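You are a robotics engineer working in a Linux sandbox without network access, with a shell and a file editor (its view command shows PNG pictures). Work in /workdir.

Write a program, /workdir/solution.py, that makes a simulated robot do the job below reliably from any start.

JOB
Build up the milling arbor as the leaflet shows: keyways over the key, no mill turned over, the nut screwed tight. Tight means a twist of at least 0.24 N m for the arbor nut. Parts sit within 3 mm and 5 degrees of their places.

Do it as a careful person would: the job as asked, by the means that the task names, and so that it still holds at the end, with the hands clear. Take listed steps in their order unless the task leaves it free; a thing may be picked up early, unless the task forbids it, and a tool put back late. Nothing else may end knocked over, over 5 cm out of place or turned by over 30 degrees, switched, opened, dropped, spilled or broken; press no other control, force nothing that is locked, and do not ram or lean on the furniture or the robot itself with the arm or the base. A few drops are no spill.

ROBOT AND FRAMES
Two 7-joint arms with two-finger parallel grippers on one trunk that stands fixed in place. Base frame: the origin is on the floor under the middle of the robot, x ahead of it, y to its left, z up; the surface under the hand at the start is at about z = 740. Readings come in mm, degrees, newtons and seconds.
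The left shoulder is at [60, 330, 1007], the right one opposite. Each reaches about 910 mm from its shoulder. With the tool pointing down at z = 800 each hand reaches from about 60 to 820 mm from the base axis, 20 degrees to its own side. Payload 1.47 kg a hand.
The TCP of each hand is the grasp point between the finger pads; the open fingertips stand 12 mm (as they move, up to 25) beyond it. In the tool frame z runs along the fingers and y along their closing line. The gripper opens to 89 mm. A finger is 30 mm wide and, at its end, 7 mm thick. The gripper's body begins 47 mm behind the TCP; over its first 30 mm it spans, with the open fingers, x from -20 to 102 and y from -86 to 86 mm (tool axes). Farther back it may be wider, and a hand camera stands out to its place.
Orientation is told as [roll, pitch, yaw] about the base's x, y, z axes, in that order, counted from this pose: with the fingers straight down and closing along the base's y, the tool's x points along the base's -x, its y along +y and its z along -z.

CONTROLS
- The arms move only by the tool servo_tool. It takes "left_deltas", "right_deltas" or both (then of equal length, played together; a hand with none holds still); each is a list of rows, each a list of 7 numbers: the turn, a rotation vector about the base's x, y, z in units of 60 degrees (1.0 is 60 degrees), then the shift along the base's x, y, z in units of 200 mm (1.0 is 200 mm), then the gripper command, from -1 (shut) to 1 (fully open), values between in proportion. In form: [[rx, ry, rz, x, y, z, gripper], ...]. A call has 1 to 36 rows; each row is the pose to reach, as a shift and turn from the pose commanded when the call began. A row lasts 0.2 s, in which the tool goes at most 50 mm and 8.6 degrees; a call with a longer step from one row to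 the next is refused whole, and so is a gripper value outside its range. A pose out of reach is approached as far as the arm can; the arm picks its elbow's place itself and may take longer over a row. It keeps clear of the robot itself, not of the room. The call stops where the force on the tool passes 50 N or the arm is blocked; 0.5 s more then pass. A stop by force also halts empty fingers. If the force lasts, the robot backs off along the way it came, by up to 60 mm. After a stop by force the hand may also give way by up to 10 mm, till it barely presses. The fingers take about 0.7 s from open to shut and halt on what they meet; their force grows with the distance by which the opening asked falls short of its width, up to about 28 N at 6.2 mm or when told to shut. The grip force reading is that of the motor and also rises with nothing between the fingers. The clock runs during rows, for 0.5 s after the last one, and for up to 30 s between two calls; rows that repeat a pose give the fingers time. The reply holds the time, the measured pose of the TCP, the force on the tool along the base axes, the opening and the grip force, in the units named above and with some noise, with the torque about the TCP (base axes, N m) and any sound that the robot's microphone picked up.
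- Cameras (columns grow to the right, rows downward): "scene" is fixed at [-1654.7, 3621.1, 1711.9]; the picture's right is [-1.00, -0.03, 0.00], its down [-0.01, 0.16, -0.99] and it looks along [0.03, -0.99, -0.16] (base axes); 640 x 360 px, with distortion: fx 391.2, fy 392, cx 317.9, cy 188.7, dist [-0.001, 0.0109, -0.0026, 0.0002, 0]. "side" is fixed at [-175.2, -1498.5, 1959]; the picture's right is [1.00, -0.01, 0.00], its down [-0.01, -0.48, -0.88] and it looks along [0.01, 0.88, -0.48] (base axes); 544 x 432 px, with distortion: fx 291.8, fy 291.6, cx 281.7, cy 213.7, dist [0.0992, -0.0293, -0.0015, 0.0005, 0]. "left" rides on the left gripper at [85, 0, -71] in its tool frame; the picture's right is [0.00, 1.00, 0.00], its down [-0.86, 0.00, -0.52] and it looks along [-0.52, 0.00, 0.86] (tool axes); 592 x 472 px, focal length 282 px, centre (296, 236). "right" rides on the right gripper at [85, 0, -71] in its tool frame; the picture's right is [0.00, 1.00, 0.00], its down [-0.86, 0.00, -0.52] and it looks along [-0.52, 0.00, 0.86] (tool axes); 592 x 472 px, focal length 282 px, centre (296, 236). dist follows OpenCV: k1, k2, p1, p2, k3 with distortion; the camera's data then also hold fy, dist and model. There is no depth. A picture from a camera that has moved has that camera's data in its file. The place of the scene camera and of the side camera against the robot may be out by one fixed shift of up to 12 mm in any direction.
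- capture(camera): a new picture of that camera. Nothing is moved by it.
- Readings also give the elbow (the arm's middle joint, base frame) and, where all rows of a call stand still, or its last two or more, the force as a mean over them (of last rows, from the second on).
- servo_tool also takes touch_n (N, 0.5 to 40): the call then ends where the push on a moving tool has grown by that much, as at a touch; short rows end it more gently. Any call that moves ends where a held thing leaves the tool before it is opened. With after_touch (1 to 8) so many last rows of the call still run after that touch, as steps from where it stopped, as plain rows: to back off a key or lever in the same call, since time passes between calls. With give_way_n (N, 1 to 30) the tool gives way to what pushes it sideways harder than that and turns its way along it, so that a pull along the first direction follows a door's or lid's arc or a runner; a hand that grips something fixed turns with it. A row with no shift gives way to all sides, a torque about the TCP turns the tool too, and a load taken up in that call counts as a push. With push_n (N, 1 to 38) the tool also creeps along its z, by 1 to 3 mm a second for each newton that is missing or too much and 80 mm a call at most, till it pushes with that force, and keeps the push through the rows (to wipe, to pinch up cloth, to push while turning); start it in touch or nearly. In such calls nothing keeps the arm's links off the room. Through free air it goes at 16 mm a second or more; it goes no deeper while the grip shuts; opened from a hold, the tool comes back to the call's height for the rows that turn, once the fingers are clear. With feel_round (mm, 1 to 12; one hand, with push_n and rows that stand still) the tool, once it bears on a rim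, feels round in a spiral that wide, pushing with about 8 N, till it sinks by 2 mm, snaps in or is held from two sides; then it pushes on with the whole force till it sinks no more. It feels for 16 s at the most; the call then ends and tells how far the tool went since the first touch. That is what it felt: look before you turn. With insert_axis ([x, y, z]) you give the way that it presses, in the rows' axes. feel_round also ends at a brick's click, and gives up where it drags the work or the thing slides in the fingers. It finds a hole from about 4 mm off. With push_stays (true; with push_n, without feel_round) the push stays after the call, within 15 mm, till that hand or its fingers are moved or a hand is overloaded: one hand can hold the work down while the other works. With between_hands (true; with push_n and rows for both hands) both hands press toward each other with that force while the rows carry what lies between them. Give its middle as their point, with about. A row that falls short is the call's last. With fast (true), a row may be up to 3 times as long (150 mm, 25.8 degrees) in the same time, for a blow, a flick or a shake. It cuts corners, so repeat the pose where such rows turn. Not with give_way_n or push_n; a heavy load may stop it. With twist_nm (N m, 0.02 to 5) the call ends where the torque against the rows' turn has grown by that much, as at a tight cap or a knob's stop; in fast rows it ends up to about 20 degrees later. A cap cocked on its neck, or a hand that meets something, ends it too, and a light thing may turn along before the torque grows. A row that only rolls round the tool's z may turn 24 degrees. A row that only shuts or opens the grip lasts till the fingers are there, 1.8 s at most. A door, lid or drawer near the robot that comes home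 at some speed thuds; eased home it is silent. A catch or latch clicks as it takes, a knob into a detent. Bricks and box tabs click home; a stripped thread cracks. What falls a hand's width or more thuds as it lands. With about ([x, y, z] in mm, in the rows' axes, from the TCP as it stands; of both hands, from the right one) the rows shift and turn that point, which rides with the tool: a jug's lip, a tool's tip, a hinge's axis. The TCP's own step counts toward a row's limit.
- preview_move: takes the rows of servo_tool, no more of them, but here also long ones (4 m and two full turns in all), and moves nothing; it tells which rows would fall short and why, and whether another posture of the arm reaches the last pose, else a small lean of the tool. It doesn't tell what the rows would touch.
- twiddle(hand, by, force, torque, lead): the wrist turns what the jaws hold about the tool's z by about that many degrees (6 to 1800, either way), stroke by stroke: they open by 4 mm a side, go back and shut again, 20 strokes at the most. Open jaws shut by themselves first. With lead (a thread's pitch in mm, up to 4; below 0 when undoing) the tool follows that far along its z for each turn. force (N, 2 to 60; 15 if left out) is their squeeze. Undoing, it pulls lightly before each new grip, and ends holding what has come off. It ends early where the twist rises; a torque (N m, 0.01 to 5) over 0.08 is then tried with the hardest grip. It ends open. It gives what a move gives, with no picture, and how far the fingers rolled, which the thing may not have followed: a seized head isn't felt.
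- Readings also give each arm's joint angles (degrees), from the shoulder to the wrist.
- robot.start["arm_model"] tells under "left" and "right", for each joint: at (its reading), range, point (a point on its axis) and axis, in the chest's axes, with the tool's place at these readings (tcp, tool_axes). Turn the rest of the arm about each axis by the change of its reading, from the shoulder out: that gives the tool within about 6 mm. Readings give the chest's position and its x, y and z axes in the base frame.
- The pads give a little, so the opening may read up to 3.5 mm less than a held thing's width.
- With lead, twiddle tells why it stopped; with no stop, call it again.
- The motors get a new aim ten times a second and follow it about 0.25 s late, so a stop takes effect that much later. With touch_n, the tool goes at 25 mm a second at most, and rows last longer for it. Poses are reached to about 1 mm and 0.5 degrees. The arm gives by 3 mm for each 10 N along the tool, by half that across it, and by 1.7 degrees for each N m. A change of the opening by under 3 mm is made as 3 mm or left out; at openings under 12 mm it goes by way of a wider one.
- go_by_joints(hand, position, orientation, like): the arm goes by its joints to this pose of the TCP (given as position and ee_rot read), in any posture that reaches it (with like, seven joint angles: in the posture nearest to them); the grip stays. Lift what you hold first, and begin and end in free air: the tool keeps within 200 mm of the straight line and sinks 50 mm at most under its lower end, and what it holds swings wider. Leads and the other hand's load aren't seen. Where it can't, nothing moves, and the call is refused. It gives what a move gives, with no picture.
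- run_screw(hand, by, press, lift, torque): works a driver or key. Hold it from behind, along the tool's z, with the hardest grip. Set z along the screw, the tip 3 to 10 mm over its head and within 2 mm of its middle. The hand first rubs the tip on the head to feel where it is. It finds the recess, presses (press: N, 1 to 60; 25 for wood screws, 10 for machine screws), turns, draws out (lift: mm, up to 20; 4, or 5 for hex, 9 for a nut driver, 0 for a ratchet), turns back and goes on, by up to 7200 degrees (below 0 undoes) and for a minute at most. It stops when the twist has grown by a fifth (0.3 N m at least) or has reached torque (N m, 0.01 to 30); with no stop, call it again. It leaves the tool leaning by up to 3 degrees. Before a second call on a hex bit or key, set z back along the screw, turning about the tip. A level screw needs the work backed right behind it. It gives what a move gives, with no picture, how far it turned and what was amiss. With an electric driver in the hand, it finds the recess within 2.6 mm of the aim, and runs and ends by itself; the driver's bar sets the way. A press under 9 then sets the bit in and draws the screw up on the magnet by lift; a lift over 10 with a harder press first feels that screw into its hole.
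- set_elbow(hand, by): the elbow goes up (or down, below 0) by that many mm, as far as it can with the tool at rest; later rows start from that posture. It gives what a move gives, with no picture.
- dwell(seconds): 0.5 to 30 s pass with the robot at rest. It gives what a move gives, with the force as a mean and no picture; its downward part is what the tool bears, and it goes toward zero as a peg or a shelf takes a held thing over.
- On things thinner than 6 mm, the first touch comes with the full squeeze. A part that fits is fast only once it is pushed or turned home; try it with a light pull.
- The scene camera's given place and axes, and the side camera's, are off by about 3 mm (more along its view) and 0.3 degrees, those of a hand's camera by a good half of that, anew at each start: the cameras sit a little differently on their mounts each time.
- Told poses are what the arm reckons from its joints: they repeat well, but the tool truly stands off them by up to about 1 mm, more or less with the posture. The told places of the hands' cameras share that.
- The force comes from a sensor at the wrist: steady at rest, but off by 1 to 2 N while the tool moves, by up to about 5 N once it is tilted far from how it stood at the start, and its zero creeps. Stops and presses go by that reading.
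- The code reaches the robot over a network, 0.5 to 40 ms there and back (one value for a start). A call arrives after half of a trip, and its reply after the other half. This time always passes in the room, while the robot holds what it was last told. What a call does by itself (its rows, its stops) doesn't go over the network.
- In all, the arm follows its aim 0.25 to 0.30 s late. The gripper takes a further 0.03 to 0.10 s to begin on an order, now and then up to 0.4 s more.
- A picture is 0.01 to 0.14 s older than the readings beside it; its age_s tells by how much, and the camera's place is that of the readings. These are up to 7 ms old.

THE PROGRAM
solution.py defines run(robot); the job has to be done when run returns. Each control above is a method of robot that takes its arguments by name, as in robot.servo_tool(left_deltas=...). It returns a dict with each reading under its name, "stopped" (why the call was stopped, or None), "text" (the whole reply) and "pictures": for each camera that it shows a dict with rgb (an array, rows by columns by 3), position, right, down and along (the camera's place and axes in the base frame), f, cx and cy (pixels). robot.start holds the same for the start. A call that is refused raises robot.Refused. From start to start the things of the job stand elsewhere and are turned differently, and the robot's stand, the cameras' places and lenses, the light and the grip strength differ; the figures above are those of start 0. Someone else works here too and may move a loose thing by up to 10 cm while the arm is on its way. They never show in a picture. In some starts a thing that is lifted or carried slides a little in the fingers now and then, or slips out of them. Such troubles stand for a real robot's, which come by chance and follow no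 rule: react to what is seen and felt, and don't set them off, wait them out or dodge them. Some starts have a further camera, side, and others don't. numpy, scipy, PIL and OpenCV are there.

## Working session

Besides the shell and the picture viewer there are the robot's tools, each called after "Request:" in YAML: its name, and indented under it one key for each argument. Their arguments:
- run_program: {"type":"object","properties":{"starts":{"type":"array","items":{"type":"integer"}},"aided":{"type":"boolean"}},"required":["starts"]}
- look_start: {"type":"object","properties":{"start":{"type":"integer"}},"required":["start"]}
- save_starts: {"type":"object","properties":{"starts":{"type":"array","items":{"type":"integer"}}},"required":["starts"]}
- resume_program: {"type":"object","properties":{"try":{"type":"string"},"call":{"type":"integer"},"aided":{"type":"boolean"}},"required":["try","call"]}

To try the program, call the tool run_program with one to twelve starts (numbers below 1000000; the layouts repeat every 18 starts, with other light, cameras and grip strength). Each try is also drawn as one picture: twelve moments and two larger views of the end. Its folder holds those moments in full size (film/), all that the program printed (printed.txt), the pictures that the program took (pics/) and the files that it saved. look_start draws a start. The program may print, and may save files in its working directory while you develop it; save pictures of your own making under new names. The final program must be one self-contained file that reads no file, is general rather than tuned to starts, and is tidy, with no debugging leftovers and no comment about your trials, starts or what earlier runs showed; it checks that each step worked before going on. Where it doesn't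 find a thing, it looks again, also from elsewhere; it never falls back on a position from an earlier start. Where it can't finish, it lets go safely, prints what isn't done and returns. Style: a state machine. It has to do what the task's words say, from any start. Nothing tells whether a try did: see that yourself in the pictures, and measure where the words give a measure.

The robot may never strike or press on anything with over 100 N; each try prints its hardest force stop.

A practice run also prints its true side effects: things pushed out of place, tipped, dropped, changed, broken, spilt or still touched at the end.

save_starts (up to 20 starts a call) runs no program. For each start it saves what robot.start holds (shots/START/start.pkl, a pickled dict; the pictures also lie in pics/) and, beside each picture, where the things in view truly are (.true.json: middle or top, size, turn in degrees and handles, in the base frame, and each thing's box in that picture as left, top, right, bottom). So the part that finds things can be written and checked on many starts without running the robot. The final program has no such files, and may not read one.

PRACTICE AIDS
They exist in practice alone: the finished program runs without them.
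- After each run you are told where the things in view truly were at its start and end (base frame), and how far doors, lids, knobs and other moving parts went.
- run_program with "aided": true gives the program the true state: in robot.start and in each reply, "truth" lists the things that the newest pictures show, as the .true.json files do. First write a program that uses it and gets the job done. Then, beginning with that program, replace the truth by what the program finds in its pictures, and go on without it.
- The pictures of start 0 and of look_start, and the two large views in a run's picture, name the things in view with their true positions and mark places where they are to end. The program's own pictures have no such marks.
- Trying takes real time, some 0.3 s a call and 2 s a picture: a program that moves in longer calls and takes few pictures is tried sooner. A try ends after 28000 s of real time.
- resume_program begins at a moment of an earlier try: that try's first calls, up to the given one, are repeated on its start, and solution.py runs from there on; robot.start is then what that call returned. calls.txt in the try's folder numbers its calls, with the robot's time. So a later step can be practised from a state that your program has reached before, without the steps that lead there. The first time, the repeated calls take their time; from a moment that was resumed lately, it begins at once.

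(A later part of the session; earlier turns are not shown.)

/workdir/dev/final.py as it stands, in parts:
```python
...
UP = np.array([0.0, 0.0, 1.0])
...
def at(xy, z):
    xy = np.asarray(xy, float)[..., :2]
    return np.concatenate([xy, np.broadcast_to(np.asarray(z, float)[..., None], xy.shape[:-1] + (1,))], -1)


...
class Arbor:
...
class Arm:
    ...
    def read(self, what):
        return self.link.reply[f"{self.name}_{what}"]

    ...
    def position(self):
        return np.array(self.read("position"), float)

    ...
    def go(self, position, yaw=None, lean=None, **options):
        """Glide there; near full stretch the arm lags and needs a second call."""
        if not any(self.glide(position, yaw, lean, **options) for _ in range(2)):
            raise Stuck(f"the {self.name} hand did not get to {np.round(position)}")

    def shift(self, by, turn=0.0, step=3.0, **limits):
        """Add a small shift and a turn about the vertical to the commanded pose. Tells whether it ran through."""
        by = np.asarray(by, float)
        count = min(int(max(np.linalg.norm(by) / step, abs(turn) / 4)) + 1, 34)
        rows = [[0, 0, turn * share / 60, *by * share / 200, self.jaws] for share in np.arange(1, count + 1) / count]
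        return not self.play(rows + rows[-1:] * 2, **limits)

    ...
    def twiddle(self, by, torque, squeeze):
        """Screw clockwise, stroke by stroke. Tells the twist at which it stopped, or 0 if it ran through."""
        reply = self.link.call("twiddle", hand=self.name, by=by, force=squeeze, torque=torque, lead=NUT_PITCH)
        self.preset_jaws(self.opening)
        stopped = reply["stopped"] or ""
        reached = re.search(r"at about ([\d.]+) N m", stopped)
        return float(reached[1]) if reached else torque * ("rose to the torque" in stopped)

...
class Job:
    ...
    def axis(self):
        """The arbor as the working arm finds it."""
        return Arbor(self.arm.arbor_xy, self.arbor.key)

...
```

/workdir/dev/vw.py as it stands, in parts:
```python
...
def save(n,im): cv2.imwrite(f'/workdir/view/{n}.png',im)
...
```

```bash
cd /workdir; cat dev/p1_head.py dev/p2c.py; cat dev/p3_arm.py
```

```text
"""Build up the milling arbor: collars, mills and bush in the leaflet's order, then the nut.

Lengths are in mm, angles in degrees and forces in N, in the robot's base frame unless said otherwise.
The job is run by the state machine `Job`; each state returns the next one.
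"""
import re
from collections import Counter
from dataclasses import dataclass, replace

import cv2
import numpy as np
from scipy import ndimage, optimize
from scipy.spatial.transform import Rotation


# ---------------------------------------------------------------- the kit

@dataclass(frozen=True)
class Kind:
    name: str
    colour: str
    diameter: float
    height: float
    face: float                 # radius of the upper face
    bore: float = 8.3           # radius
    teeth: int = 0
    first_tooth: float = 0.0    # angle from the keyway to a tooth's edge on the upper face
    hand: int = 1               # -1 where the teeth point the other way round


LONG = Kind("long collar", "grey", 27, 16, 13.4)
SHORT = Kind("short collar", "blue", 27, 9, 13.4)
SIDE = Kind("side mill", "gold", 52, 10, 26.0, teeth=12, first_tooth=1.0)
SLAB = Kind("slab mill", "bright", 42, 20, 21.0, teeth=8, first_tooth=29.7)
ANGLE = Kind("angle mill", "dark", 48, 11, 17.1, teeth=14, first_tooth=14.1)
BUSH = Kind("running bush", "bronze", 36, 22, 17.9)
NUT = Kind("arbor nut", "gold", 32, 14, 15.3, bore=7.1)
UNDERSIDES = {SIDE: replace(SIDE, hand=-1), SLAB: replace(SLAB, first_tooth=1.7, hand=-1),
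              ANGLE: replace(ANGLE, face=24.0, hand=-1)}
LEAFLET_ORDER = (LONG, SIDE, SHORT, SLAB, SHORT, SIDE, LONG, ANGLE, SHORT, BUSH, LONG, NUT)

BENCH = 740.0
PLATE_TOP = BENCH + 10
PLATE_HALF = np.array([35.0, 62.0])     # along the key's direction, across it
FIRST_SEAT = BENCH + 46
KEY_TOP = BENCH + 148
SHOULDER = BENCH + 192
TIP = BENCH + 204.7
NUT_PITCH = 1.5
LEAFLET_SLOPE = 63.0
LEAFLET_WIDTH = 420.0
KIT_SPREAD = 600.0                      # things farther from the arbor belong to another job
TRAVEL_Z = TIP + 85


# ---------------------------------------------------------------- geometry

UP = np.array([0.0, 0.0, 1.0])


def wrap(angle):
    return (angle + 180.0) % 360.0 - 180.0


def heading(angle):
    angle = np.radians(angle)
    return np.stack([np.cos(angle), np.sin(angle)], -1)


def bearing(vector):
    return np.degrees(np.arctan2(vector[1], vector[0]))


def at(xy, z):
    xy = np.asarray(xy, float)[..., :2]
    return np.concatenate([xy, np.broadcast_to(np.asarray(z, float)[..., None], xy.shape[:-1] + (1,))], -1)


def tool_axes(yaw, lean=0.0, roll=0.0):
    return Rotation.from_euler("xyz", [roll, lean, yaw], degrees=True).as_matrix() * [-1, 1, -1]


def fingertip(opening):
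    """How far the fingertips stand beyond the TCP; the fingers swing on links of 55 mm."""
    return np.sqrt(55.0 ** 2 - (opening / 2 - 9.0) ** 2) - 30.0


@dataclass
class Part:
    kind: Kind
    xy: np.ndarray
    keyway: float = None        # bearing of the keyway, once seen from near
    upside_down: bool = False


@dataclass
class Arbor:
    xy: np.ndarray
    key: float                  # bearing of the key


@dataclass
class Leaflet:
    """The leaflet's lower edge on the bench, from its right end to its left."""
    right: np.ndarray
    left: np.ndarray

    @property
    def back(self):
        return heading(bearing(self.left - self.right) - 90)



# ---------------------------------------------------------------- the bench from above

CELL = 1.5
GRID = np.stack(np.meshgrid(np.arange(260.0, 950, CELL), np.arange(-800.0, 800, CELL), indexing="ij"), -1)


class Chart(Tint):
    """A view laid flat on the bench, its tints taken against the wood around each cell."""

    def __init__(self, view):
        points = at(GRID, BENCH + 8)
        self.origin, self.seen = view.origin, view.shows(points)
        tint, wood = cv2.GaussianBlur(view.colours(points) @ TO_TINT, (0, 0), 0.7), view.wood
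        for _ in range(2):
            self.wood = self.seen & np.all(np.abs(tint - wood) < [0.7, 0.08, 0.12], -1)
            plain = self.wood.astype(np.float32)
            weight = cv2.blur(plain, (61, 61))[..., None]
            wood = (cv2.blur(tint * plain[..., None], (61, 61)) + 0.01 * wood) / (weight + 0.01)
        super().__init__(tint - wood)

    def behind(self, xy, radius, top):
        """The cells that an upright cylinder on the bench covers."""
        ray = self.origin[:2] - GRID
        highest = (top - BENCH - 8) / (self.origin[2] - BENCH - 8)
        share = np.clip(((xy - GRID) * ray).sum(-1) / ((ray * ray).sum(-1) + 1e-6), 0, highest)
        return np.linalg.norm(GRID + share[..., None] * ray - xy, axis=-1) < radius

    def beside(self, leaflet):
        """The cells that are seen and that the leaflet does not cover."""
        if leaflet is None:
            return self.seen
        run, rise = heading(LEAFLET_SLOPE)
        middle = at((leaflet.left + leaflet.right) / 2, BENCH + 8)
        normal = at(-rise * leaflet.back, run)
        ray = at(GRID, BENCH + 8) - self.origin
        share = (middle - self.origin) @ normal / np.minimum(ray @ normal, -1e-6)
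        across = (self.origin + share[..., None] * ray - middle)[..., :2] @ heading(bearing(leaflet.back) + 90)
        return self.seen & ~(((GRID - middle[:2]) @ leaflet.back > -3) & (np.abs(across) < LEAFLET_WIDTH / 2 + 8))


def in_box(points, angle, half):
    return (np.abs(points @ heading(angle)) < half[0]) & (np.abs(points @ heading(angle + 90)) < half[1])


class Cover:
    """How much of each cell's surroundings is marked, over all the charts that show it."""

    def __init__(self, marks, seens):
        count = np.sum(seens, 0, dtype=np.float32)
        marked = np.sum(np.logical_and(marks, seens), 0, dtype=np.float32)
        self.sheets = np.dstack([marked / np.maximum(count, 1), np.minimum(count, 1)])

    def under(self, stencil):
        stencil = (stencil / stencil.sum()).astype(np.float32)
        spread = cv2.filter2D(self.sheets, -1, stencil, borderType=cv2.BORDER_CONSTANT)
        return spread[..., 0] / np.maximum(spread[..., 1], 0.6)


def best_placing(scores_at, angles):
    """The highest score, with its place and angle."""
    def placing(angle):
        scores = scores_at(angle)
        return scores.max(), GRID.reshape(-1, 2)[scores.argmax()].copy(), angle

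    rough = max(map(placing, angles), key=lambda found: found[0])
    step = angles[1] - angles[0]
    return max(map(placing, rough[2] + np.linspace(-0.5, 0.5, 7) * step), key=lambda found: found[0])


def find_leaflet(charts):
    seens = [chart.seen for chart in charts]
    paper = Cover([chart.grey & (chart.light > -0.1) for chart in charts], seens)
    wood = Cover([chart.wood for chart in charts], seens)
    cells, half = square_grid(LEAFLET_WIDTH / 2 + 12, CELL), (7, LEAFLET_WIDTH / 2)

    def scores_at(angle):
        offset = 7 * heading(angle)
        return paper.under(in_box(cells - offset, angle, half)) * wood.under(in_box(cells + offset, angle, half))

    score, xy, angle = best_placing(scores_at, np.arange(-24.0, 25, 3))
    along = LEAFLET_WIDTH / 2 * heading(angle + 90)
    return Leaflet(xy - along, xy + along) if score > 0.3 else None


def find_plate(charts, leaflet):
    """The arbor, roughly, and with its key on either side of the plate."""
    seens = [chart.beside(leaflet) for chart in charts]
    grey, wood = Cover([chart.grey for chart in charts], seens), Cover([chart.wood for chart in charts], seens)
    cells = square_grid(90, CELL)

    def scores_at(angle):
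        plate = in_box(cells, angle, PLATE_HALF)
        return grey.under(plate) * wood.under(in_box(cells, angle, PLATE_HALF + 12) & ~plate)

    score, xy, angle = best_placing(scores_at, np.arange(90.0, 270, 10))
    return Arbor(xy, angle) if score > 0.45 else None


def likeness(charts, arbor, leaflet, stack_top, kinds):
    """For each kind, how well each cell of the bench matches its colour and size."""
    seens = [chart.beside(leaflet) & ~chart.behind(arbor.xy, 29, stack_top) & ~chart.behind(arbor.xy, 12, TIP)
             for chart in charts]
    plate = in_box(GRID - arbor.xy, arbor.key, PLATE_HALF + 4)
    ground = Cover([chart.wood | plate for chart in charts], seens)
    about = np.linalg.norm(GRID - arbor.xy, axis=-1) < KIT_SPREAD
    radii = np.linalg.norm(square_grid(36, CELL), axis=-1)
    scores = {}
    for kind in kinds:
        radius = kind.diameter / 2
        body, around = (radii > 8) & (radii < radius - 1), (radii > radius + 2) & (radii < radius + 7)
        colour = Cover([chart.coloured_like(kind) for chart in charts],
                       [seen & ~plate if kind in (LONG, SLAB, ANGLE) else seen for seen in seens])
        on_bench = ground.under((radii > radius + 5) & (radii < radius + 10)) > 0.35
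        scores[kind] = (colour.under(body) - colour.under(around)) * (about & on_bench)
    return scores


def find_parts(charts, arbor, leaflet, stack_top, wanted):
    """The parts of the wanted kinds that lie on the bench."""
    scores = likeness(charts, arbor, leaflet, stack_top, set(wanted))
    best, spots = np.max(list(scores.values()), 0), []
    while best.max() > 0.25 and len(spots) < 2 * len(wanted):
        cell = np.unravel_index(best.argmax(), best.shape)
        distance = np.linalg.norm(GRID - GRID[cell], axis=-1)
        spots.append(distance < 7)
        best[distance < 11 + max(scores, key=lambda kind: scores[kind][cell]).diameter / 2] = 0
    fits = np.array([[scores[kind][spot].max() for spot in spots] for kind in wanted])
    parts = []
    for row, column in zip(*optimize.linear_sum_assignment(np.where(fits > 0.25, fits, 0), maximize=True)):
        if fits[row, column] > 0.25:
            kind, spot = wanted[row], spots[column]
            parts.append(Part(kind, GRID[spot][scores[kind][spot].argmax()]))
    return parts

# ---------------------------------------------------------------- the arms

class Stuck(Exception):
    """A move did not get where it was meant to go."""


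class Slipped(Stuck):
    """The held part has left the fingers."""


class Link:
    """The robot and its latest readings."""

    def __init__(self, robot):
        self.robot = robot
        self.reply = robot.start

    def call(self, control, **arguments):
        try:
            self.reply = getattr(self.robot, control)(**arguments)
        except self.robot.Refused as refusal:
            raise Stuck(f"{control} was refused: {refusal}") from refusal
        return self.reply


class Arm:
    UPPER, FORE, WRIST_OUT, WRIST_UP = 297.7, 351.2, 76.0, 247.0
    STRETCH = 638.0             # greatest distance from shoulder to wrist that is used
    ROLL_LIMIT = 160.0          # of the last joint
    OPEN = 88.9

    def __init__(self, link, name):
        self.link, self.name = link, name
        self.side = 1 if name == "left" else -1
        chest = np.array(link.reply["chest position"], float)
        self.shoulder = chest + link.reply["arm_model"][name]["point"][0]
        self.jaws = 1.0
        self.camera_shift = np.zeros(3)     # the camera's error, in the tool's axes
        self.arbor_xy = None                # where this arm finds the arbor's axis
        self.parked = False

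    def read(self, what):
        return self.link.reply[f"{self.name}_{what}"]

    @property
    def position(self):
        return np.array(self.read("position"), float)

    @property
    def axes(self):
        roll, lean, yaw = self.read("ee_rot")
        return tool_axes(yaw, lean, roll)

    @property
    def yaw(self):
        return self.read("ee_rot")[2]

    @property
    def lean(self):
        return self.read("ee_rot")[1]

    @property
    def opening(self):
        return self.read("gripper_width")

    @property
    def force(self):
        return np.array(self.read("force"), float)

    def grips(self, width):
        return -2.5 < self.opening - width < 1.5

    def wrist(self, position, axes):
        along = axes[:, 2]
        flange = position - self.WRIST_UP * along
        out = flange - self.shoulder
        out -= along * (out @ along)
        return flange - self.WRIST_OUT * out / np.linalg.norm(out)

    def span(self, position, axes):
        return np.linalg.norm(self.wrist(position, axes) - self.shoulder)

    def reaches(self, position, axes):
        return 230 < self.span(position, axes) < self.STRETCH

    def outward(self, xy):
        return bearing(xy[:2] - self.shoulder[:2])

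    def last_joint(self, xy, yaw):
        return wrap(self.side * (yaw - self.outward(xy)) - 180)

    def posture(self, position, yaw, lean):
        """Joint angles for this pose with the elbow straight up, clear of everything on the bench."""
        axes = tool_axes(yaw, lean)
        arm = self.wrist(position, axes) - self.shoulder
        span = min(np.linalg.norm(arm), self.UPPER + self.FORE - 1)
        lift = np.arccos((self.UPPER ** 2 + span ** 2 - self.FORE ** 2) / (2 * self.UPPER * span))
        bend = np.arccos((span ** 2 - self.UPPER ** 2 - self.FORE ** 2) / (2 * self.UPPER * self.FORE))
        second = 79.8 - np.degrees(np.arcsin(arm[2] / span) + lift)
        fourth = 23.0 + np.degrees(bend)
        outward = np.degrees(np.arcsin(axes[:2, 2] @ heading(bearing(arm))))
        return [-self.side * bearing(arm), second, 0.0, fourth, 0.0, 180 - second - fourth - outward,
                self.last_joint(position, yaw)]

    def by_joints(self, position, orientation, posture):
        self.parked = False
        self.link.call("go_by_joints", hand=self.name, position=[float(v) for v in position],
                       orientation=[float(wrap(v)) for v in orientation], like=[float(v) for v in posture])
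        if np.linalg.norm(self.position - position) > 6:
            raise Stuck(f"the {self.name} hand did not get to {np.round(position)}")

    def travel(self, position, yaw, lean=0.0):
        """Go by the joints to a pose high over the bench."""
        self.by_joints(position, [0, lean, yaw], self.posture(position, yaw, lean))

    def point_across(self, position, spin):
        """Go by the joints to a pose that points level at the other arm, spun about the fingers' direction."""
        self.by_joints(position, [-90 * self.side, 180 + spin, 0], [16, -12, 0, 144, 102, 78, spin - 44])

    def play(self, rows, **limits):
        self.parked = False
        rows = [[float(v) for v in row] for row in rows]
        stopped = self.link.call("servo_tool", **{f"{self.name}_deltas": rows}, **limits)["stopped"]
        if stopped and "left the tool" in stopped:
            raise Slipped(f"the {self.name} hand lost its load")
        return stopped

    def turn_to(self, position, yaw):
        """The turn to this yaw, the way round that the last joint allows."""
        turn = wrap(yaw - self.yaw)
        if abs(turn) > 10:
            swing = wrap(self.outward(position) - self.outward(self.position))
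            joint = self.read("joint angles")[6] + self.side * (turn - swing)
            turn += self.side * 360 * np.round((self.last_joint(position, yaw) - joint) / 360)
        return turn

    def glide(self, position, yaw=None, lean=None, step=35.0):
        """Go in a straight line. Tells whether it got there."""
        position = np.asarray(position, float)
        lean = self.lean if lean is None else lean
        turn = 0.0 if yaw is None else self.turn_to(position, yaw)
        while True:
            start, axes, (roll, lean_now, yaw_now) = self.position, self.axes, self.read("ee_rot")
            spin = np.hypot(turn, lean - lean_now) + abs(roll)
            count = int(max(np.linalg.norm(position - start) / step, spin / 7.5)) + 1
            now = min(count, 34, int(count * 160 / max(abs(turn), 1)))
            rows = []
            for share in np.arange(1, now + 1) / count:
                goal = tool_axes(yaw_now + share * turn, lean_now + share * (lean - lean_now), (1 - share) * roll)
                rotation = Rotation.from_matrix(goal @ axes.T).as_rotvec(degrees=True)
                rows.append([*rotation / 60, *(position - start) * share / 200, self.jaws])
            stopped = self.play(rows + rows[-1:] * (2 if now == count else 0))
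            if stopped:
                raise Stuck(f"the {self.name} hand was stopped: {stopped}")
            if now == count:
                return np.linalg.norm(self.position - position) < 5
            turn -= turn * now / count + wrap(self.yaw - yaw_now - turn * now / count)

    def go(self, position, yaw=None, lean=None, **options):
        """Glide there; near full stretch the arm lags and needs a second call."""
        if not any(self.glide(position, yaw, lean, **options) for _ in range(2)):
            raise Stuck(f"the {self.name} hand did not get to {np.round(position)}")

    def shift(self, by, turn=0.0, step=3.0, **limits):
        """Add a small shift and a turn about the vertical to the commanded pose. Tells whether it ran through."""
        by = np.asarray(by, float)
        count = min(int(max(np.linalg.norm(by) / step, abs(turn) / 4)) + 1, 34)
        rows = [[0, 0, turn * share / 60, *by * share / 200, self.jaws] for share in np.arange(1, count + 1) / count]
        return not self.play(rows + rows[-1:] * 2, **limits)

    def preset_jaws(self, opening):
        """Have the jaws take this opening during the next move."""
        self.jaws = float(np.clip(2 * opening / self.OPEN - 1, -1, 1))

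    def set_jaws(self, opening):
        self.preset_jaws(opening)
        self.play([[0, 0, 0, 0, 0, 0, self.jaws]] * 3)

    def twiddle(self, by, torque, squeeze):
        """Screw clockwise, stroke by stroke. Tells the twist at which it stopped, or 0 if it ran through."""
        reply = self.link.call("twiddle", hand=self.name, by=by, force=squeeze, torque=torque, lead=NUT_PITCH)
        self.preset_jaws(self.opening)
        stopped = reply["stopped"] or ""
        reached = re.search(r"at about ([\d.]+) N m", stopped)
        return float(reached[1]) if reached else torque * ("rose to the torque" in stopped)

    def rise(self):
        if self.position[2] < TRAVEL_Z - 10:
            for point in self.way_up(self.position, self.axes):
                self.go(point)

    def way_up(self, position, axes):
        """The route to the travelling height: straight up as far as the arm reaches, then drawing in."""
        top, bend = at(position, TRAVEL_Z), position
        inward = -at(heading(self.outward(top)), 0)
        while self.span(top, axes) > self.STRETCH - 5:
            top = top + 4 * inward
        if np.linalg.norm((top - position)[:2]) < 10:
            return [top]
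        while self.span(bend + 10 * UP, axes) < self.STRETCH - 8:
            bend = bend + 10 * UP
        return [bend, top] if bend[2] > position[2] + 20 else [top]

    def park(self):
        if not self.parked:
            self.rise()
            self.travel(self.shoulder + [320, self.side * 130, 90], self.side * 100)
            self.parked = True

    def look(self):
        picture = self.link.robot.capture(camera=self.name)["pictures"][self.name]
        return View(picture, self.axes @ self.camera_shift)


# ---------------------------------------------------------------- planning

def hand_boxes(opening):
    """Fingers, knuckles, body, its bulge and the camera as boxes in the tool's frame: lower and upper corners."""
    finger, knuckle = opening / 2 + 12, 59 + opening / 3
    lower = [[-16, -finger, -20], [-21, -knuckle, -85], [-42, -56, -215], [-58, -20, -215], [28, -18, -125]]
    upper = [[16, finger, 25], [28, knuckle, -15], [42, 56, -72], [-42, 20, -77], [114, 18, -58]]
    return np.array(lower, float), np.array(upper, float)


def obstacles(arbor, leaflet, parts):
    """Everything on the bench as balls: rows of x, y, z and radius."""
    balls = [[*arbor.xy, z, 27 if z < KEY_TOP else 19] for z in np.arange(BENCH + 20, TIP - 5, 12)]
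    along, across = heading(arbor.key), heading(arbor.key + 90)
    for a in np.linspace(-1, 1, 5):
        for b in np.linspace(-1, 1, 9):
            spot = arbor.xy + a * (PLATE_HALF[0] - 7) * along + b * (PLATE_HALF[1] - 7) * across
            balls.append([*spot, PLATE_TOP, 9])
    for part in parts:
        balls.append([*part.xy, BENCH + part.kind.height / 2, part.kind.diameter / 2])
    if leaflet is not None:
        run, rise = heading(LEAFLET_SLOPE)
        for foot in np.linspace(leaflet.right, leaflet.left, 22):
            for up in np.arange(0, 310, 18):
                balls.append([*(foot + (up * run + 8) * leaflet.back), BENCH + up * rise, 14])
    return np.array(balls)


def room_at(xy, balls):
    return (np.linalg.norm(balls[:, :2] - xy, axis=1) - balls[:, 3]).min()


def clearance(arm, position, axes, opening, balls):
    lower, upper = hand_boxes(opening)
    local = ((balls[:, :3] - position) @ axes)[:, None]
    to_hand = np.linalg.norm(np.maximum(np.maximum(lower - local, local - upper), 0), axis=2).min(1)
    to_wrist = np.linalg.norm(balls[:, :3] - arm.wrist(position, axes), axis=1) - 45
    return (np.minimum(to_hand, to_wrist) - balls[:, 3]).min()


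@dataclass
class Approach:
    """A way for a hand to come down on a spot of the bench."""
    arm: Arm
    yaw: float
    lean: float
    cost: float
    hover: np.ndarray

    def resembles(self, other, turn):
        return self.arm is other.arm and self.lean == other.lean and abs(wrap(self.yaw - other.yaw)) <= turn


HOVER = 38.0
LEANS = np.arange(-28.0, 53, 4)     # farther to the side on which the camera is uppermost


def ready_opening(kind):
    return kind.diameter + 14


def grasp_point(xy, kind, yaw, lean):
    """The TCP's place when the ready fingers touch the bench beside the part; a leaning hand uses its low corner."""
    axes = tool_axes(yaw, lean)
    tips = axes[:, 2] * fingertip(ready_opening(kind))
    corner = axes[:, 0] * np.sign(-axes[2, 0])
    return at(xy - tips[:2] - min(abs(lean), 7) * corner[:2], BENCH - tips[2] - 15 * corner[2])


def approaches(arm, xy, kind, leans, balls):
    """All free ways for this arm to come down on a part."""
    opening = ready_opening(kind)
    near = balls[np.linalg.norm(balls[:, :2] - xy, axis=1) < 300]
    for lean in leans:
        for yaw in np.arange(-180.0, 180.0, 10.0):
            axes = tool_axes(yaw, lean)
            point = grasp_point(xy, kind, yaw, lean)
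            hover = point + HOVER * UP
            joint = abs(arm.last_joint(point, yaw))
            if joint > arm.ROLL_LIMIT or not (arm.reaches(point, axes) and arm.reaches(hover, axes)):
                continue
            route = [hover, *arm.way_up(hover, axes)]
            way = [point, *(spot for leg in zip(route, route[1:]) for spot in np.linspace(*leg, 7))]
            room = min(clearance(arm, spot, axes, opening, near) for spot in way) if len(near) else np.inf
            if room > 3:
                cost = 2 * abs(lean) + max(25 - room, 0) + 3 * max(10 - room, 0) + max(joint - 120, 0) / 8
                yield Approach(arm, yaw, lean, cost, hover)


def passable(arm, route, yaw, balls):
    """Whether the hand can follow these points with its load, turning to this yaw on the first leg."""
    turn, start = arm.turn_to(route[0], yaw), arm.position
    shares = np.linspace(0, 1, int(np.linalg.norm(route[0] - start) / 12 + abs(turn) / 6) + 2)
    poses = [(start + share * (route[0] - start), arm.yaw + share * turn) for share in shares]
    poses += [(point, yaw) for leg in zip(route, route[1:]) for point in np.linspace(*leg, 8)]
    needed = min(clearance(arm, start, arm.axes, arm.opening, balls) - 1, 18)
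    for point, yaw_there in poses:
        axes = tool_axes(yaw_there, arm.lean)
        if not arm.reaches(point, axes) or clearance(arm, point, axes, arm.opening, balls) < needed:
            return False
    return True
```

```bash
cd /workdir; cat dev/shim.py dev/peek.py dev/res10b.py dev/hold1.py | cut -c1-200; ls runs/060_start1080; ls runs/060_start1080/pics | tail -30
```

```text
# ---- development recorder
import pickle, time, functools
np.set_printoptions(precision=2, suppress=True, linewidth=250, legacy='1.25')
_LOG = open('log.txt', 'w'); _REC = []; _STATE = {'truth': [], 'start': None, 'state': None, 'job': None}
def log(*a): print(*a, file=_LOG, flush=True)
def _near(name, p):
    T = [t for t in (_STATE['truth'] or []) if t['name'] == name]
    if not T: return None
    t = min(T, key=lambda t: np.linalg.norm(np.array(t['centre']) - p))
    return t['centre'], 'kw', wrap(t['yaw'] - 90), 'tilt', t.get('tilt')
class Recorder:
    def __init__(s, robot):
        s._r = robot; s.start = robot.start; s.Refused = robot.Refused; s.last = robot.start; s.n = 0
        _STATE['start'] = robot.start.get('truth'); _STATE['truth'] = robot.start.get('truth')
    def __getattr__(s, name):
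        def f(**kw):
            s.n += 1
            try: r = getattr(s._r, name)(**kw)
            except s.Refused as e:
                log(s.n, name, 'REFUSED', e); raise
            if name == 'capture':
                h = kw['camera']; _STATE['truth'] = r.get('truth'); J = _STATE['job']
                p = dict(r['pictures'][h]); p['rgb'] = cv2.imencode('.png', p['rgb'])[1]
                _REC.append({'n': s.n, 'hand': h, 'pic': p, 'truth': r.get('truth'), 'tag': _STATE.get('state'), 'done': J.done, 'shift': J.arm.camera_shift.copy(), 'axis': J.arm.arbor_xy, 'key': J.ar
                             'hold': J.hold and (J.hold.centre.copy(), J.hold.keyway, J.hold.scale), 'part': J.part and J.part.xy.copy(), 'read': {k: v for k, v in s.last.items() if k.startswith(h)}})
                log(s.n, 'capture', h, len(_REC) - 1)
                return r
            s.last = r
            h = kw.get('hand') or ('left' if 'left_deltas' in kw else 'right')
            extra = [l for l in r['text'].split('\n') if not l.startswith(('left', 'right', 'chest', 'time', 'truth'))]
            opts = {k: v for k, v in kw.items() if not k.endswith('deltas') and k not in ('hand', 'like', 'position', 'orientation')}
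            log(s.n, f"{r['time_s']:.1f}", name[:5], h[0], opts or '', r[h + '_position'], r[h + '_ee_rot'], 'F', r[h + '_force'], 'w', r[h + '_gripper_width'], 'q', [int(v) for v in r[h + '_joint ang
            return r
        return f
def _wrap_state(name):
    g = getattr(Job, name)
    @functools.wraps(g)
    def f(self, *a):
        _STATE['state'] = name; _STATE['job'] = self
        log('STATE', name, self.done, self.kind.name, ('bottom %.1f' % self.bottom, self.hold.centre, '%.1f' % self.hold.keyway) if self.hold else '')
        try: r = g(self, *a)
        except Stuck as e:
            log('MISHAP', name, self.kind.name, e, self.arm.position, ('bottom %.1f' % self.bottom) if self.hold else ''); raise
        if name == 'survey': log('= parts', self.arbor, self.leaflet, [(p.kind.name[:5], *p.xy.round()) for p in self.parts])
        if name == 'choose' and self.way: log('= way', self.part.xy, self.part.keyway, self.arm.name, self.way.arm.name, self.way.yaw, self.way.lean, '%.1f' % self.way.cost)
        return r
    setattr(Job, name, f)
for _n in [n for n in list(vars(Job))[list(vars(Job)).index('survey'):] if callable(getattr(Job, n)) and not n.startswith('_')]: _wrap_state(_n)
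def _wrap_fn(name, show):
    g = globals()[name]
    def f(*a, **k):
        r = g(*a, **k); log('=', name, _STATE['state'], *show(r, *a)); return r
    globals()[name] = f
_wrap_fn('find_face', lambda r, v, k, near, *a: (k.name, r.xy, 'sc %.3f kw %.1f pl %.2f %s' % (r.scale, r.keyway, r.plainness, 'DOWN' * r.upside_down), 'off', r.xy - near[:2], 'TRUE', _near(k.name, ne
_wrap_fn('find_lie', lambda r, v, k, near, *a: (k.name, r.middle, 'tilt %.0f toward %.0f pl %.2f' % (r.tilt, r.toward, r.plainness), 'TRUE', _near(k.name, at(near, 750))))
_wrap_fn('gauge_tip', lambda r, *a: r)
_wrap_fn('square_up', lambda r, *a: (r,))
_wrap_fn('key_darkness', lambda r, *a: ('%.2f' % r,))
_wrap_fn('gap_on_arbor', lambda r, v, k, ar, seat: (k.name, r, 'TRUE', _near(k.name, at(ar.xy, seat + k.height / 2))))
_wrap_fn('keyway_on_arbor', lambda r, v, k, ar, top: (k.name, '%.2f' % r, 'TRUE', _near(k.name, at(ar.xy, top - k.height / 2))))
def run(robot):
    t0 = time.process_time()
    try: Job(Recorder(robot)).run()
    except Exception as e:
        import traceback; log(traceback.format_exc()); print('EXC', repr(e)[:200])
    finally:
        pickle.dump(_REC, open('rec.pkl', 'wb')); log('cpu', time.process_time() - t0)

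def run(robot):
    s = robot.start
    print(s.get('stopped'))
    for h in ('left', 'right'):
        print(h, [s[h + '_' + k] for k in ('position', 'ee_rot', 'force', 'wrist_torque', 'gripper_width', 'finger_force')])
    h = min(('left', 'right'), key=lambda h: s[h + '_position'][2])
    for cam in (h, 'scene', h):
        r = robot.capture(camera=cam)
        print(cam, [(t['name'], t['centre'], t['yaw'], t.get('tilt'), t.get('foot_top_z')) for t in r['truth'] if 'angle' in t['name']])

_init = Job.__init__
def init(self, robot):
    _init(self, robot); C = {'left': ([590.01, -49.75], [0.75, -2.0, -0.59]), 'right': ([590.4, -51.71], [-0.13, 2.37, -3.33])}
    self.done = 10; self.arbor = Arbor(np.array([590.0, -50.0]), 180.0)
    for arm in self.arms: arm.arbor_xy, arm.camera_shift = map(np.array, C[arm.name]); arm.preset_jaws(arm.opening)
Job.__init__ = init
Job.advance = lambda self: print('collar is on')

import cv2, numpy as np, json, glob, sys
from final import *
np.set_printoptions(precision=1,suppress=True)
def load(f):
    j=json.load(open(f[:-4]+'.json')); j={a:(np.array(b) if isinstance(b,list) else b) for a,b in j.items()}; j['rgb']=cv2.imread(f)[...,::-1].copy()
    v=View(j,np.zeros(3))
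    C=np.array([[0,1,0],[-.857,0,-.515],[-.515,0,.857]])
    axes=v.axes.T@C; tcp=v.origin-axes@[85.5,0,-70.7]
    return v,axes,tcp
if __name__=='__main__':
  D='/workdir/runs/058_start1064/pics/'
  for a,b in ((130,136),(197,202),(322,327),(344,349),(410,415)):
    v,A,T=load(D+'%03d_left.png'%a); k=SHORT
    f=find_face(v,k,at(T,BENCH+k.height),6); c=(at(f.xy,BENCH+k.height)-T)@A
    w,B,U=load(D+'%03d_left.png'%b); top=U+B@c
    dy=bearing(-B[:,0])-bearing(-A[:,0])
    g=find_face(w,k,top,6,f.keyway+dy,f.scale); h=settle_face(w,k,top,f.keyway+dy,f.scale)
    print(a,c,'pl %.2f'%f.plainness,'| free',(at(g.xy,top[2])-top)@B,'pl %.2f sc %.3f'%(g.plainness,g.scale/f.scale),'| in place',(at(h.xy,top[2])-top)@B,'pl %.2f sc %.3f'%(h.plainness,h.scale/f.scale
calls.txt
film
film.png
pics
printed.txt
solution.py
438_left.json
438_left.png
444_left.json
444_left.png
449_left.json
449_left.png
454_left.json
454_left.png
474_left.json
474_left.png
478_left.json
478_left.png
480_left.json
480_left.png
482_left.json
482_left.png
485_right.json
485_right.png
487_right.json
487_right.png
489_right.json
489_right.png
494_left.json
494_left.png
499_left.json
499_left.png
504_left.json
504_left.png
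530_left.json
530_left.png
```

```bash
cd /workdir; cp solution.py dev/old/final_060.py; cat > dev/peek2.py <<'EOF'

def run(robot):
    s = robot.start
    h = min(('left', 'right'), key=lambda h: s[h + '_position'][2])
    def show(tag, r):
        c = robot.capture(camera=h)
        print(tag, r[h + '_position'], r[h + '_ee_rot'], r[h + '_force'], r[h + '_gripper_width'], r.get('stopped'),
              [(t['centre'], t['yaw'], t.get('tilt')) for t in c['truth'] if 'nut' in t['name']])
    show('start', s)
    print([(t['name'], t['centre']) for t in robot.capture(camera='scene')['truth'] if 'arbor' in t['name'] or 'long' in t['name']])
    J = Job(robot); J.done = 11
    J.arm = next(a for a in J.arms if a.name == h); J.arm.arbor_xy = J.arm.position[:2]; J.arbor = Arbor(J.arm.arbor_xy, 180.0); J.arm.jaws = -1
    for by, tw, sq in ((540, .06, 15), (720, .06, 15), (45, .16, 60), (30, .2, 60), (25, .25, 60), (22, .3, 60)):
        yaw = J.arm.yaw
        J.arm.twiddle(by, tw, sq); show(f'twiddle {by}', J.link.reply)
        print([l for l in J.link.reply['text'].split('\n') if not l.startswith(('left', 'right', 'chest', 'time', 'truth'))][:3])
        J.arm.go(at(J.axis.xy, J.arm.position[2]), yaw, 0); show('back', J.link.reply)
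EOF
cd dev; cat final.py peek2.py > ../solution.py; cd ..; python - <<'EOF'
from PIL import Image
D='runs/060_start1080/pics/'
ims=[Image.open(D+f'{n}_left.png') for n in (444,449,454,474)]
W=Image.new('RGB',(592*2,472*2))
for i,m in enumerate(ims): W.paste(m,(592*(i%2),472*(i//2)))
W.save('dev/v_1080b.png')
EOF
```

```text
(no output)
```

Request:
resume_program:
  try: "060_start1080"
  call: 406
  aided: true

```text
start 1080: the program ran to its end; ended at 836 s after 26 calls; force stops 0; side effects: ga nut on the floor; picture: runs/061_start1080/film.png
truly, at the start (base frame, mm): long collar middle [701.0, 177.0, 748.0], turned 25.0 degrees; side mill middle [718.0, -254.0, 745.0], turned -160.0 degrees; short collar middle [436.0, 153.0, 744.0], turned 65.0 degrees; slab mill middle [446.0, -62.0, 750.0], turned 153.0 degrees; short collar middle [498.0, 34.0, 744.0], turned -45.0 degrees; side mill middle [731.0, -168.0, 745.0], turned 152.0 degrees; long collar middle [507.0, 94.0, 748.0], turned -115.0 degrees; angle mill middle [652.0, -143.0, 745.0], turned -175.0 degrees; short collar middle [723.0, 7.0, 744.0], turned -46.0 degrees; running bush middle [645.0, -421.0, 751.0], turned -14.0 degrees; long collar middle [771.0, 322.0, 748.0], turned -4.0 degrees; arbor nut middle [602.0, 192.0, 747.0], turned -124.0 degrees
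truly, at the end (base frame, mm): side mill middle [590.0, 0.0, 807.0], turned -91.0 degrees; slab mill middle [590.0, 0.0, 831.0], turned -89.0 degrees; side mill middle [590.0, 0.0, 855.0], turned -89.0 degrees; angle mill middle [590.0, 0.0, 881.0], turned -91.0 degrees; running bush middle [590.0, 0.0, 907.0], turned -90.0 degrees; long collar middle [590.0, 0.0, 926.0], turned -87.0 degrees; leaflet middle [881.0, -7.0, 873.0], turned -89.0 degrees
148.2] [0.2, 0.0, -0.7] 31.5 stopped in row 7 (left hand): the force on the tool changed by as much as was asked; the commanded pose now lies on the row's line, as far along as the tool got [([590.0, 0.0, 951.0], -156.0, 0)]
[('long collar', [590.0, 0.0, 868.0]), ('long collar', [590.0, 0.0, 794.0]), ('long collar', [590.0, 0.0, 926.0]), ('arbor nut', [590.0, 0.0, 951.0])]
twiddle 540 [585.4, 2.3, 965.8] [0.1, -0.3, 158.2] [-0.2, -0.9, -0.1] 13.2 the grip shut on nothing [([128.0, 233.0, 7.0], 59.0, 0)]
['heard: thud, thud, thud', 'fingers rolled: 170.0', 'strokes: 2']
back [591.5, -0.5, 966.1] [0.1, 0.0, 148.3] [0.0, -0.2, 0.4] 12.9 None [([128.0, 233.0, 7.0], 59.0, 0)]
twiddle 720 [591.6, -0.7, 964.6] [0.1, 0.0, 148.9] [-0.1, 0.1, -0.1] 21.6 the twist at the wrist rose to the torque asked for [([128.0, 233.0, 7.0], 59.0, 0)]
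['fingers rolled: 0.0', 'strokes: 2', 'stopped: the twist at the wrist rose to the torque asked for']
back [590.8, -0.3, 964.5] [0.1, 0.0, 148.1] [0.1, 0.2, -0.3] 21.6 None [([128.0, 233.0, 7.0], 59.0, 0)]
twiddle 45 [591.1, -0.4, 964.5] [0.0, 0.1, 144.6] [0.1, 0.2, -0.1] 22.5 the twist at the wrist rose to the torque asked for [([128.0, 233.0, 7.0], 59.0, 0)]
['fingers rolled: 1.0', 'strokes: 2', 'stopped: the twist at the wrist rose to the torque asked for']
back [591.1, -0.4, 964.4] [0.0, 0.0, 148.2] [0.1, 0.2, -0.1] 22.5 None [([128.0, 233.0, 7.0], 59.0, 0)]
twiddle 30 [591.3, -0.3, 964.4] [0.1, 0.0, 147.9] [0.1, 0.1, -0.4] 22.5 the twist at the wrist rose to the torque asked for [([128.0, 233.0, 7.0], 59.0, 0)]
['fingers rolled: 0.0', 'strokes: 2', 'stopped: the twist at the wrist rose to the torque asked for']
back [591.3, -0.3, 964.4] [0.1, 0.0, 147.9] [-0.1, 0.2, -0.3] 22.5 None [([128.0, 233.0, 7.0], 59.0, 0)]
twiddle 25 [591.4, -0.8, 964.4] [0.2, 0.2, 133.8] [0.0, 0.2, -0.2] 22.5 the twist at the wrist rose to the torque asked for [([128.0, 233.0, 7.0], 59.0, 0)]
['fingers rolled: 6.0', 'strokes: 2', 'stopped: the twist at the wrist rose to the torque asked for']
back [591.1, -0.6, 964.2] [0.1, 0.0, 147.9] [-0.1, 0.1, -0.3] 22.5 None [([128.0, 233.0, 7.0], 59.0, 0)]
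twiddle 22 [591.5, -0.4, 964.2] [0.0, 0.1, 147.4] [0.2, 0.1, -0.3] 22.5 the twist at the wrist rose to the torque asked for [([128.0, 233.0, 7.0], 59.0, 0)]
['fingers rolled: 0.0', 'strokes: 2', 'stopped: the twist at the wrist rose to the torque asked for']
back [590.5, -0.4, 964.3] [0.0, 0.1, 147.9] [0.1, -0.1, -0.3] 22.5 None [([128.0, 233.0, 7.0], 59.0, 0)]
```

View /workdir/dev/v_1080b.png

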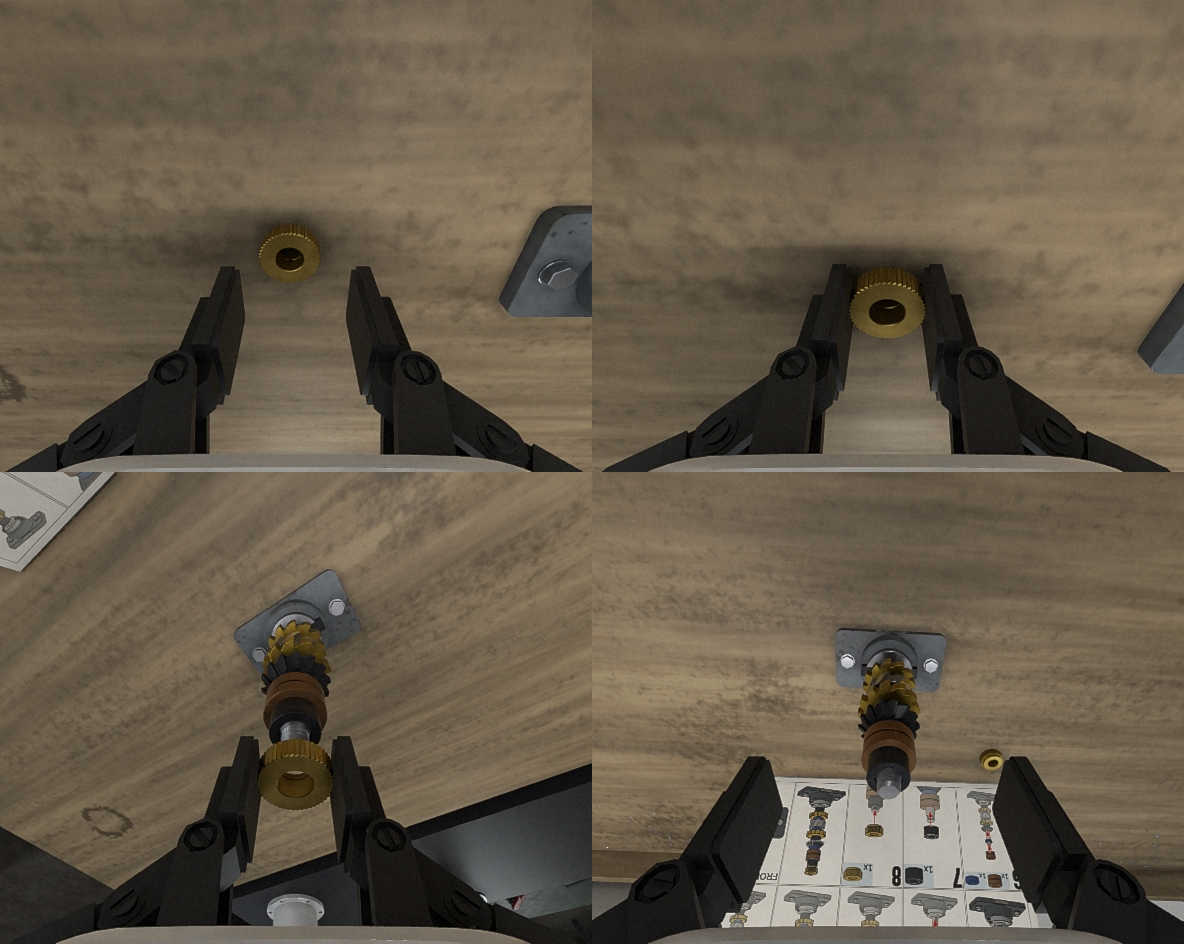

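```bash
cd /workdir; cat > dev/peek2.py <<'EOF'

def run(robot):
    s = robot.start
    h = min(('left', 'right'), key=lambda h: s[h + '_position'][2])
    J = Job(robot); J.done = 11
    arm = J.arm = next(a for a in J.arms if a.name == h); J.arm.arbor_xy = J.arm.position[:2]; J.arbor = Arbor(J.arm.arbor_xy, 180.0); J.arm.jaws = -1
    def show(tag, truth=False):
        r = J.link.reply
        t = [(t['centre'], t['yaw'], t.get('tilt')) for t in robot.capture(camera=h)['truth'] if 'nut' in t['name']] if truth else ''
        print(tag, r[h + '_position'], r[h + '_ee_rot'][2], r[h + '_force'], r[h + '_wrist_torque'][2], (r.get('stopped') or '')[:17], t)
    show('start', 1); print(arm.read('joint angles'))
    for i in range(5):
        arm.shift(np.zeros(3), turn=-30, push_n=5); show('turn', 1)
        z = arm.position[2]
        arm.shift(4 * UP, step=0.5, touch_n=10); show(' pull')
        arm.shift((z - arm.position[2]) * UP, step=0.5, touch_n=12)
EOF
cd dev; cat final.py peek2.py > ../solution.py
```

```text
(no output)
```

Request:
resume_program:
  try: "060_start1080"
  call: 406
  aided: true

```text
start 1080: the program ran to its end; ended at 775 s after 21 calls; force stops 0; side effects: ga nut is still touched; picture: runs/062_start1080/film.png
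truly, at the start (base frame, mm): long collar middle [701.0, 177.0, 748.0], turned 25.0 degrees; side mill middle [718.0, -254.0, 745.0], turned -160.0 degrees; short collar middle [436.0, 153.0, 744.0], turned 65.0 degrees; slab mill middle [446.0, -62.0, 750.0], turned 153.0 degrees; short collar middle [498.0, 34.0, 744.0], turned -45.0 degrees; side mill middle [731.0, -168.0, 745.0], turned 152.0 degrees; long collar middle [507.0, 94.0, 748.0], turned -115.0 degrees; angle mill middle [652.0, -143.0, 745.0], turned -175.0 degrees; short collar middle [723.0, 7.0, 744.0], turned -46.0 degrees; running bush middle [645.0, -421.0, 751.0], turned -14.0 degrees; long collar middle [771.0, 322.0, 748.0], turned -4.0 degrees; arbor nut middle [602.0, 192.0, 747.0], turned -124.0 degrees
truly, at the end (base frame, mm): side mill middle [590.0, 0.0, 807.0], turned -91.0 degrees; slab mill middle [590.0, 0.0, 831.0], turned -89.0 degrees; side mill middle [590.0, 0.0, 855.0], turned -89.0 degrees; angle mill middle [590.0, 0.0, 881.0], turned -91.0 degrees; running bush middle [590.0, 0.0, 907.0], turned -89.0 degrees; long collar middle [590.0, 0.0, 926.0], turned -87.0 degrees; arbor nut middle [590.0, 0.0, 949.0], turned 55.0 degrees; leaflet middle [881.0, -7.0, 873.0], turned -89.0 degrees
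start [591.0, -0.2, 968.6] 148.2 [0.2, 0.0, -0.7] -0.01 stopped in row 7  [([590.0, 0.0, 951.0], -156.0, 0)]
[23.9, 32.3, 11.6, 73.0, -6.2, 75.6, 3.5]
turn [590.3, -0.3, 966.9] 118.1 [-3.8, 0.7, 4.2] 0.02  [([590.0, 0.0, 949.0], 174.0, 0)]
 pull [590.3, -0.3, 966.9] 118.0 [-2.6, -0.2, 0.3] -0.03  
turn [589.8, -0.4, 966.8] 88.2 [-4.5, 1.1, 5.0] 0.03  [([590.0, 0.0, 949.0], 145.0, 0)]
 pull [589.8, -0.4, 966.8] 88.2 [-2.8, -0.3, -0.1] 0.01  
turn [589.6, -0.6, 966.7] 58.2 [-7.0, 2.2, 4.2] 0.03  [([590.0, 0.0, 949.0], 115.0, 0)]
 pull [589.6, -0.6, 966.7] 58.2 [-5.7, 1.2, 0.3] 0.02  
turn [589.3, -0.2, 966.5] 28.2 [-6.5, 1.8, 4.9] 0.02  [([590.0, 0.0, 949.0], 85.0, 0)]
 pull [589.3, -0.2, 966.5] 28.2 [-4.9, 0.4, -0.5] 0.02  
turn [589.3, 0.2, 966.4] -1.7 [-5.9, 2.0, 3.6] 0.02  [([590.0, 0.0, 949.0], 55.0, 0)]
 pull [589.3, 0.2, 966.4] -1.7 [-4.2, 0.7, -2.0] 0.02
```

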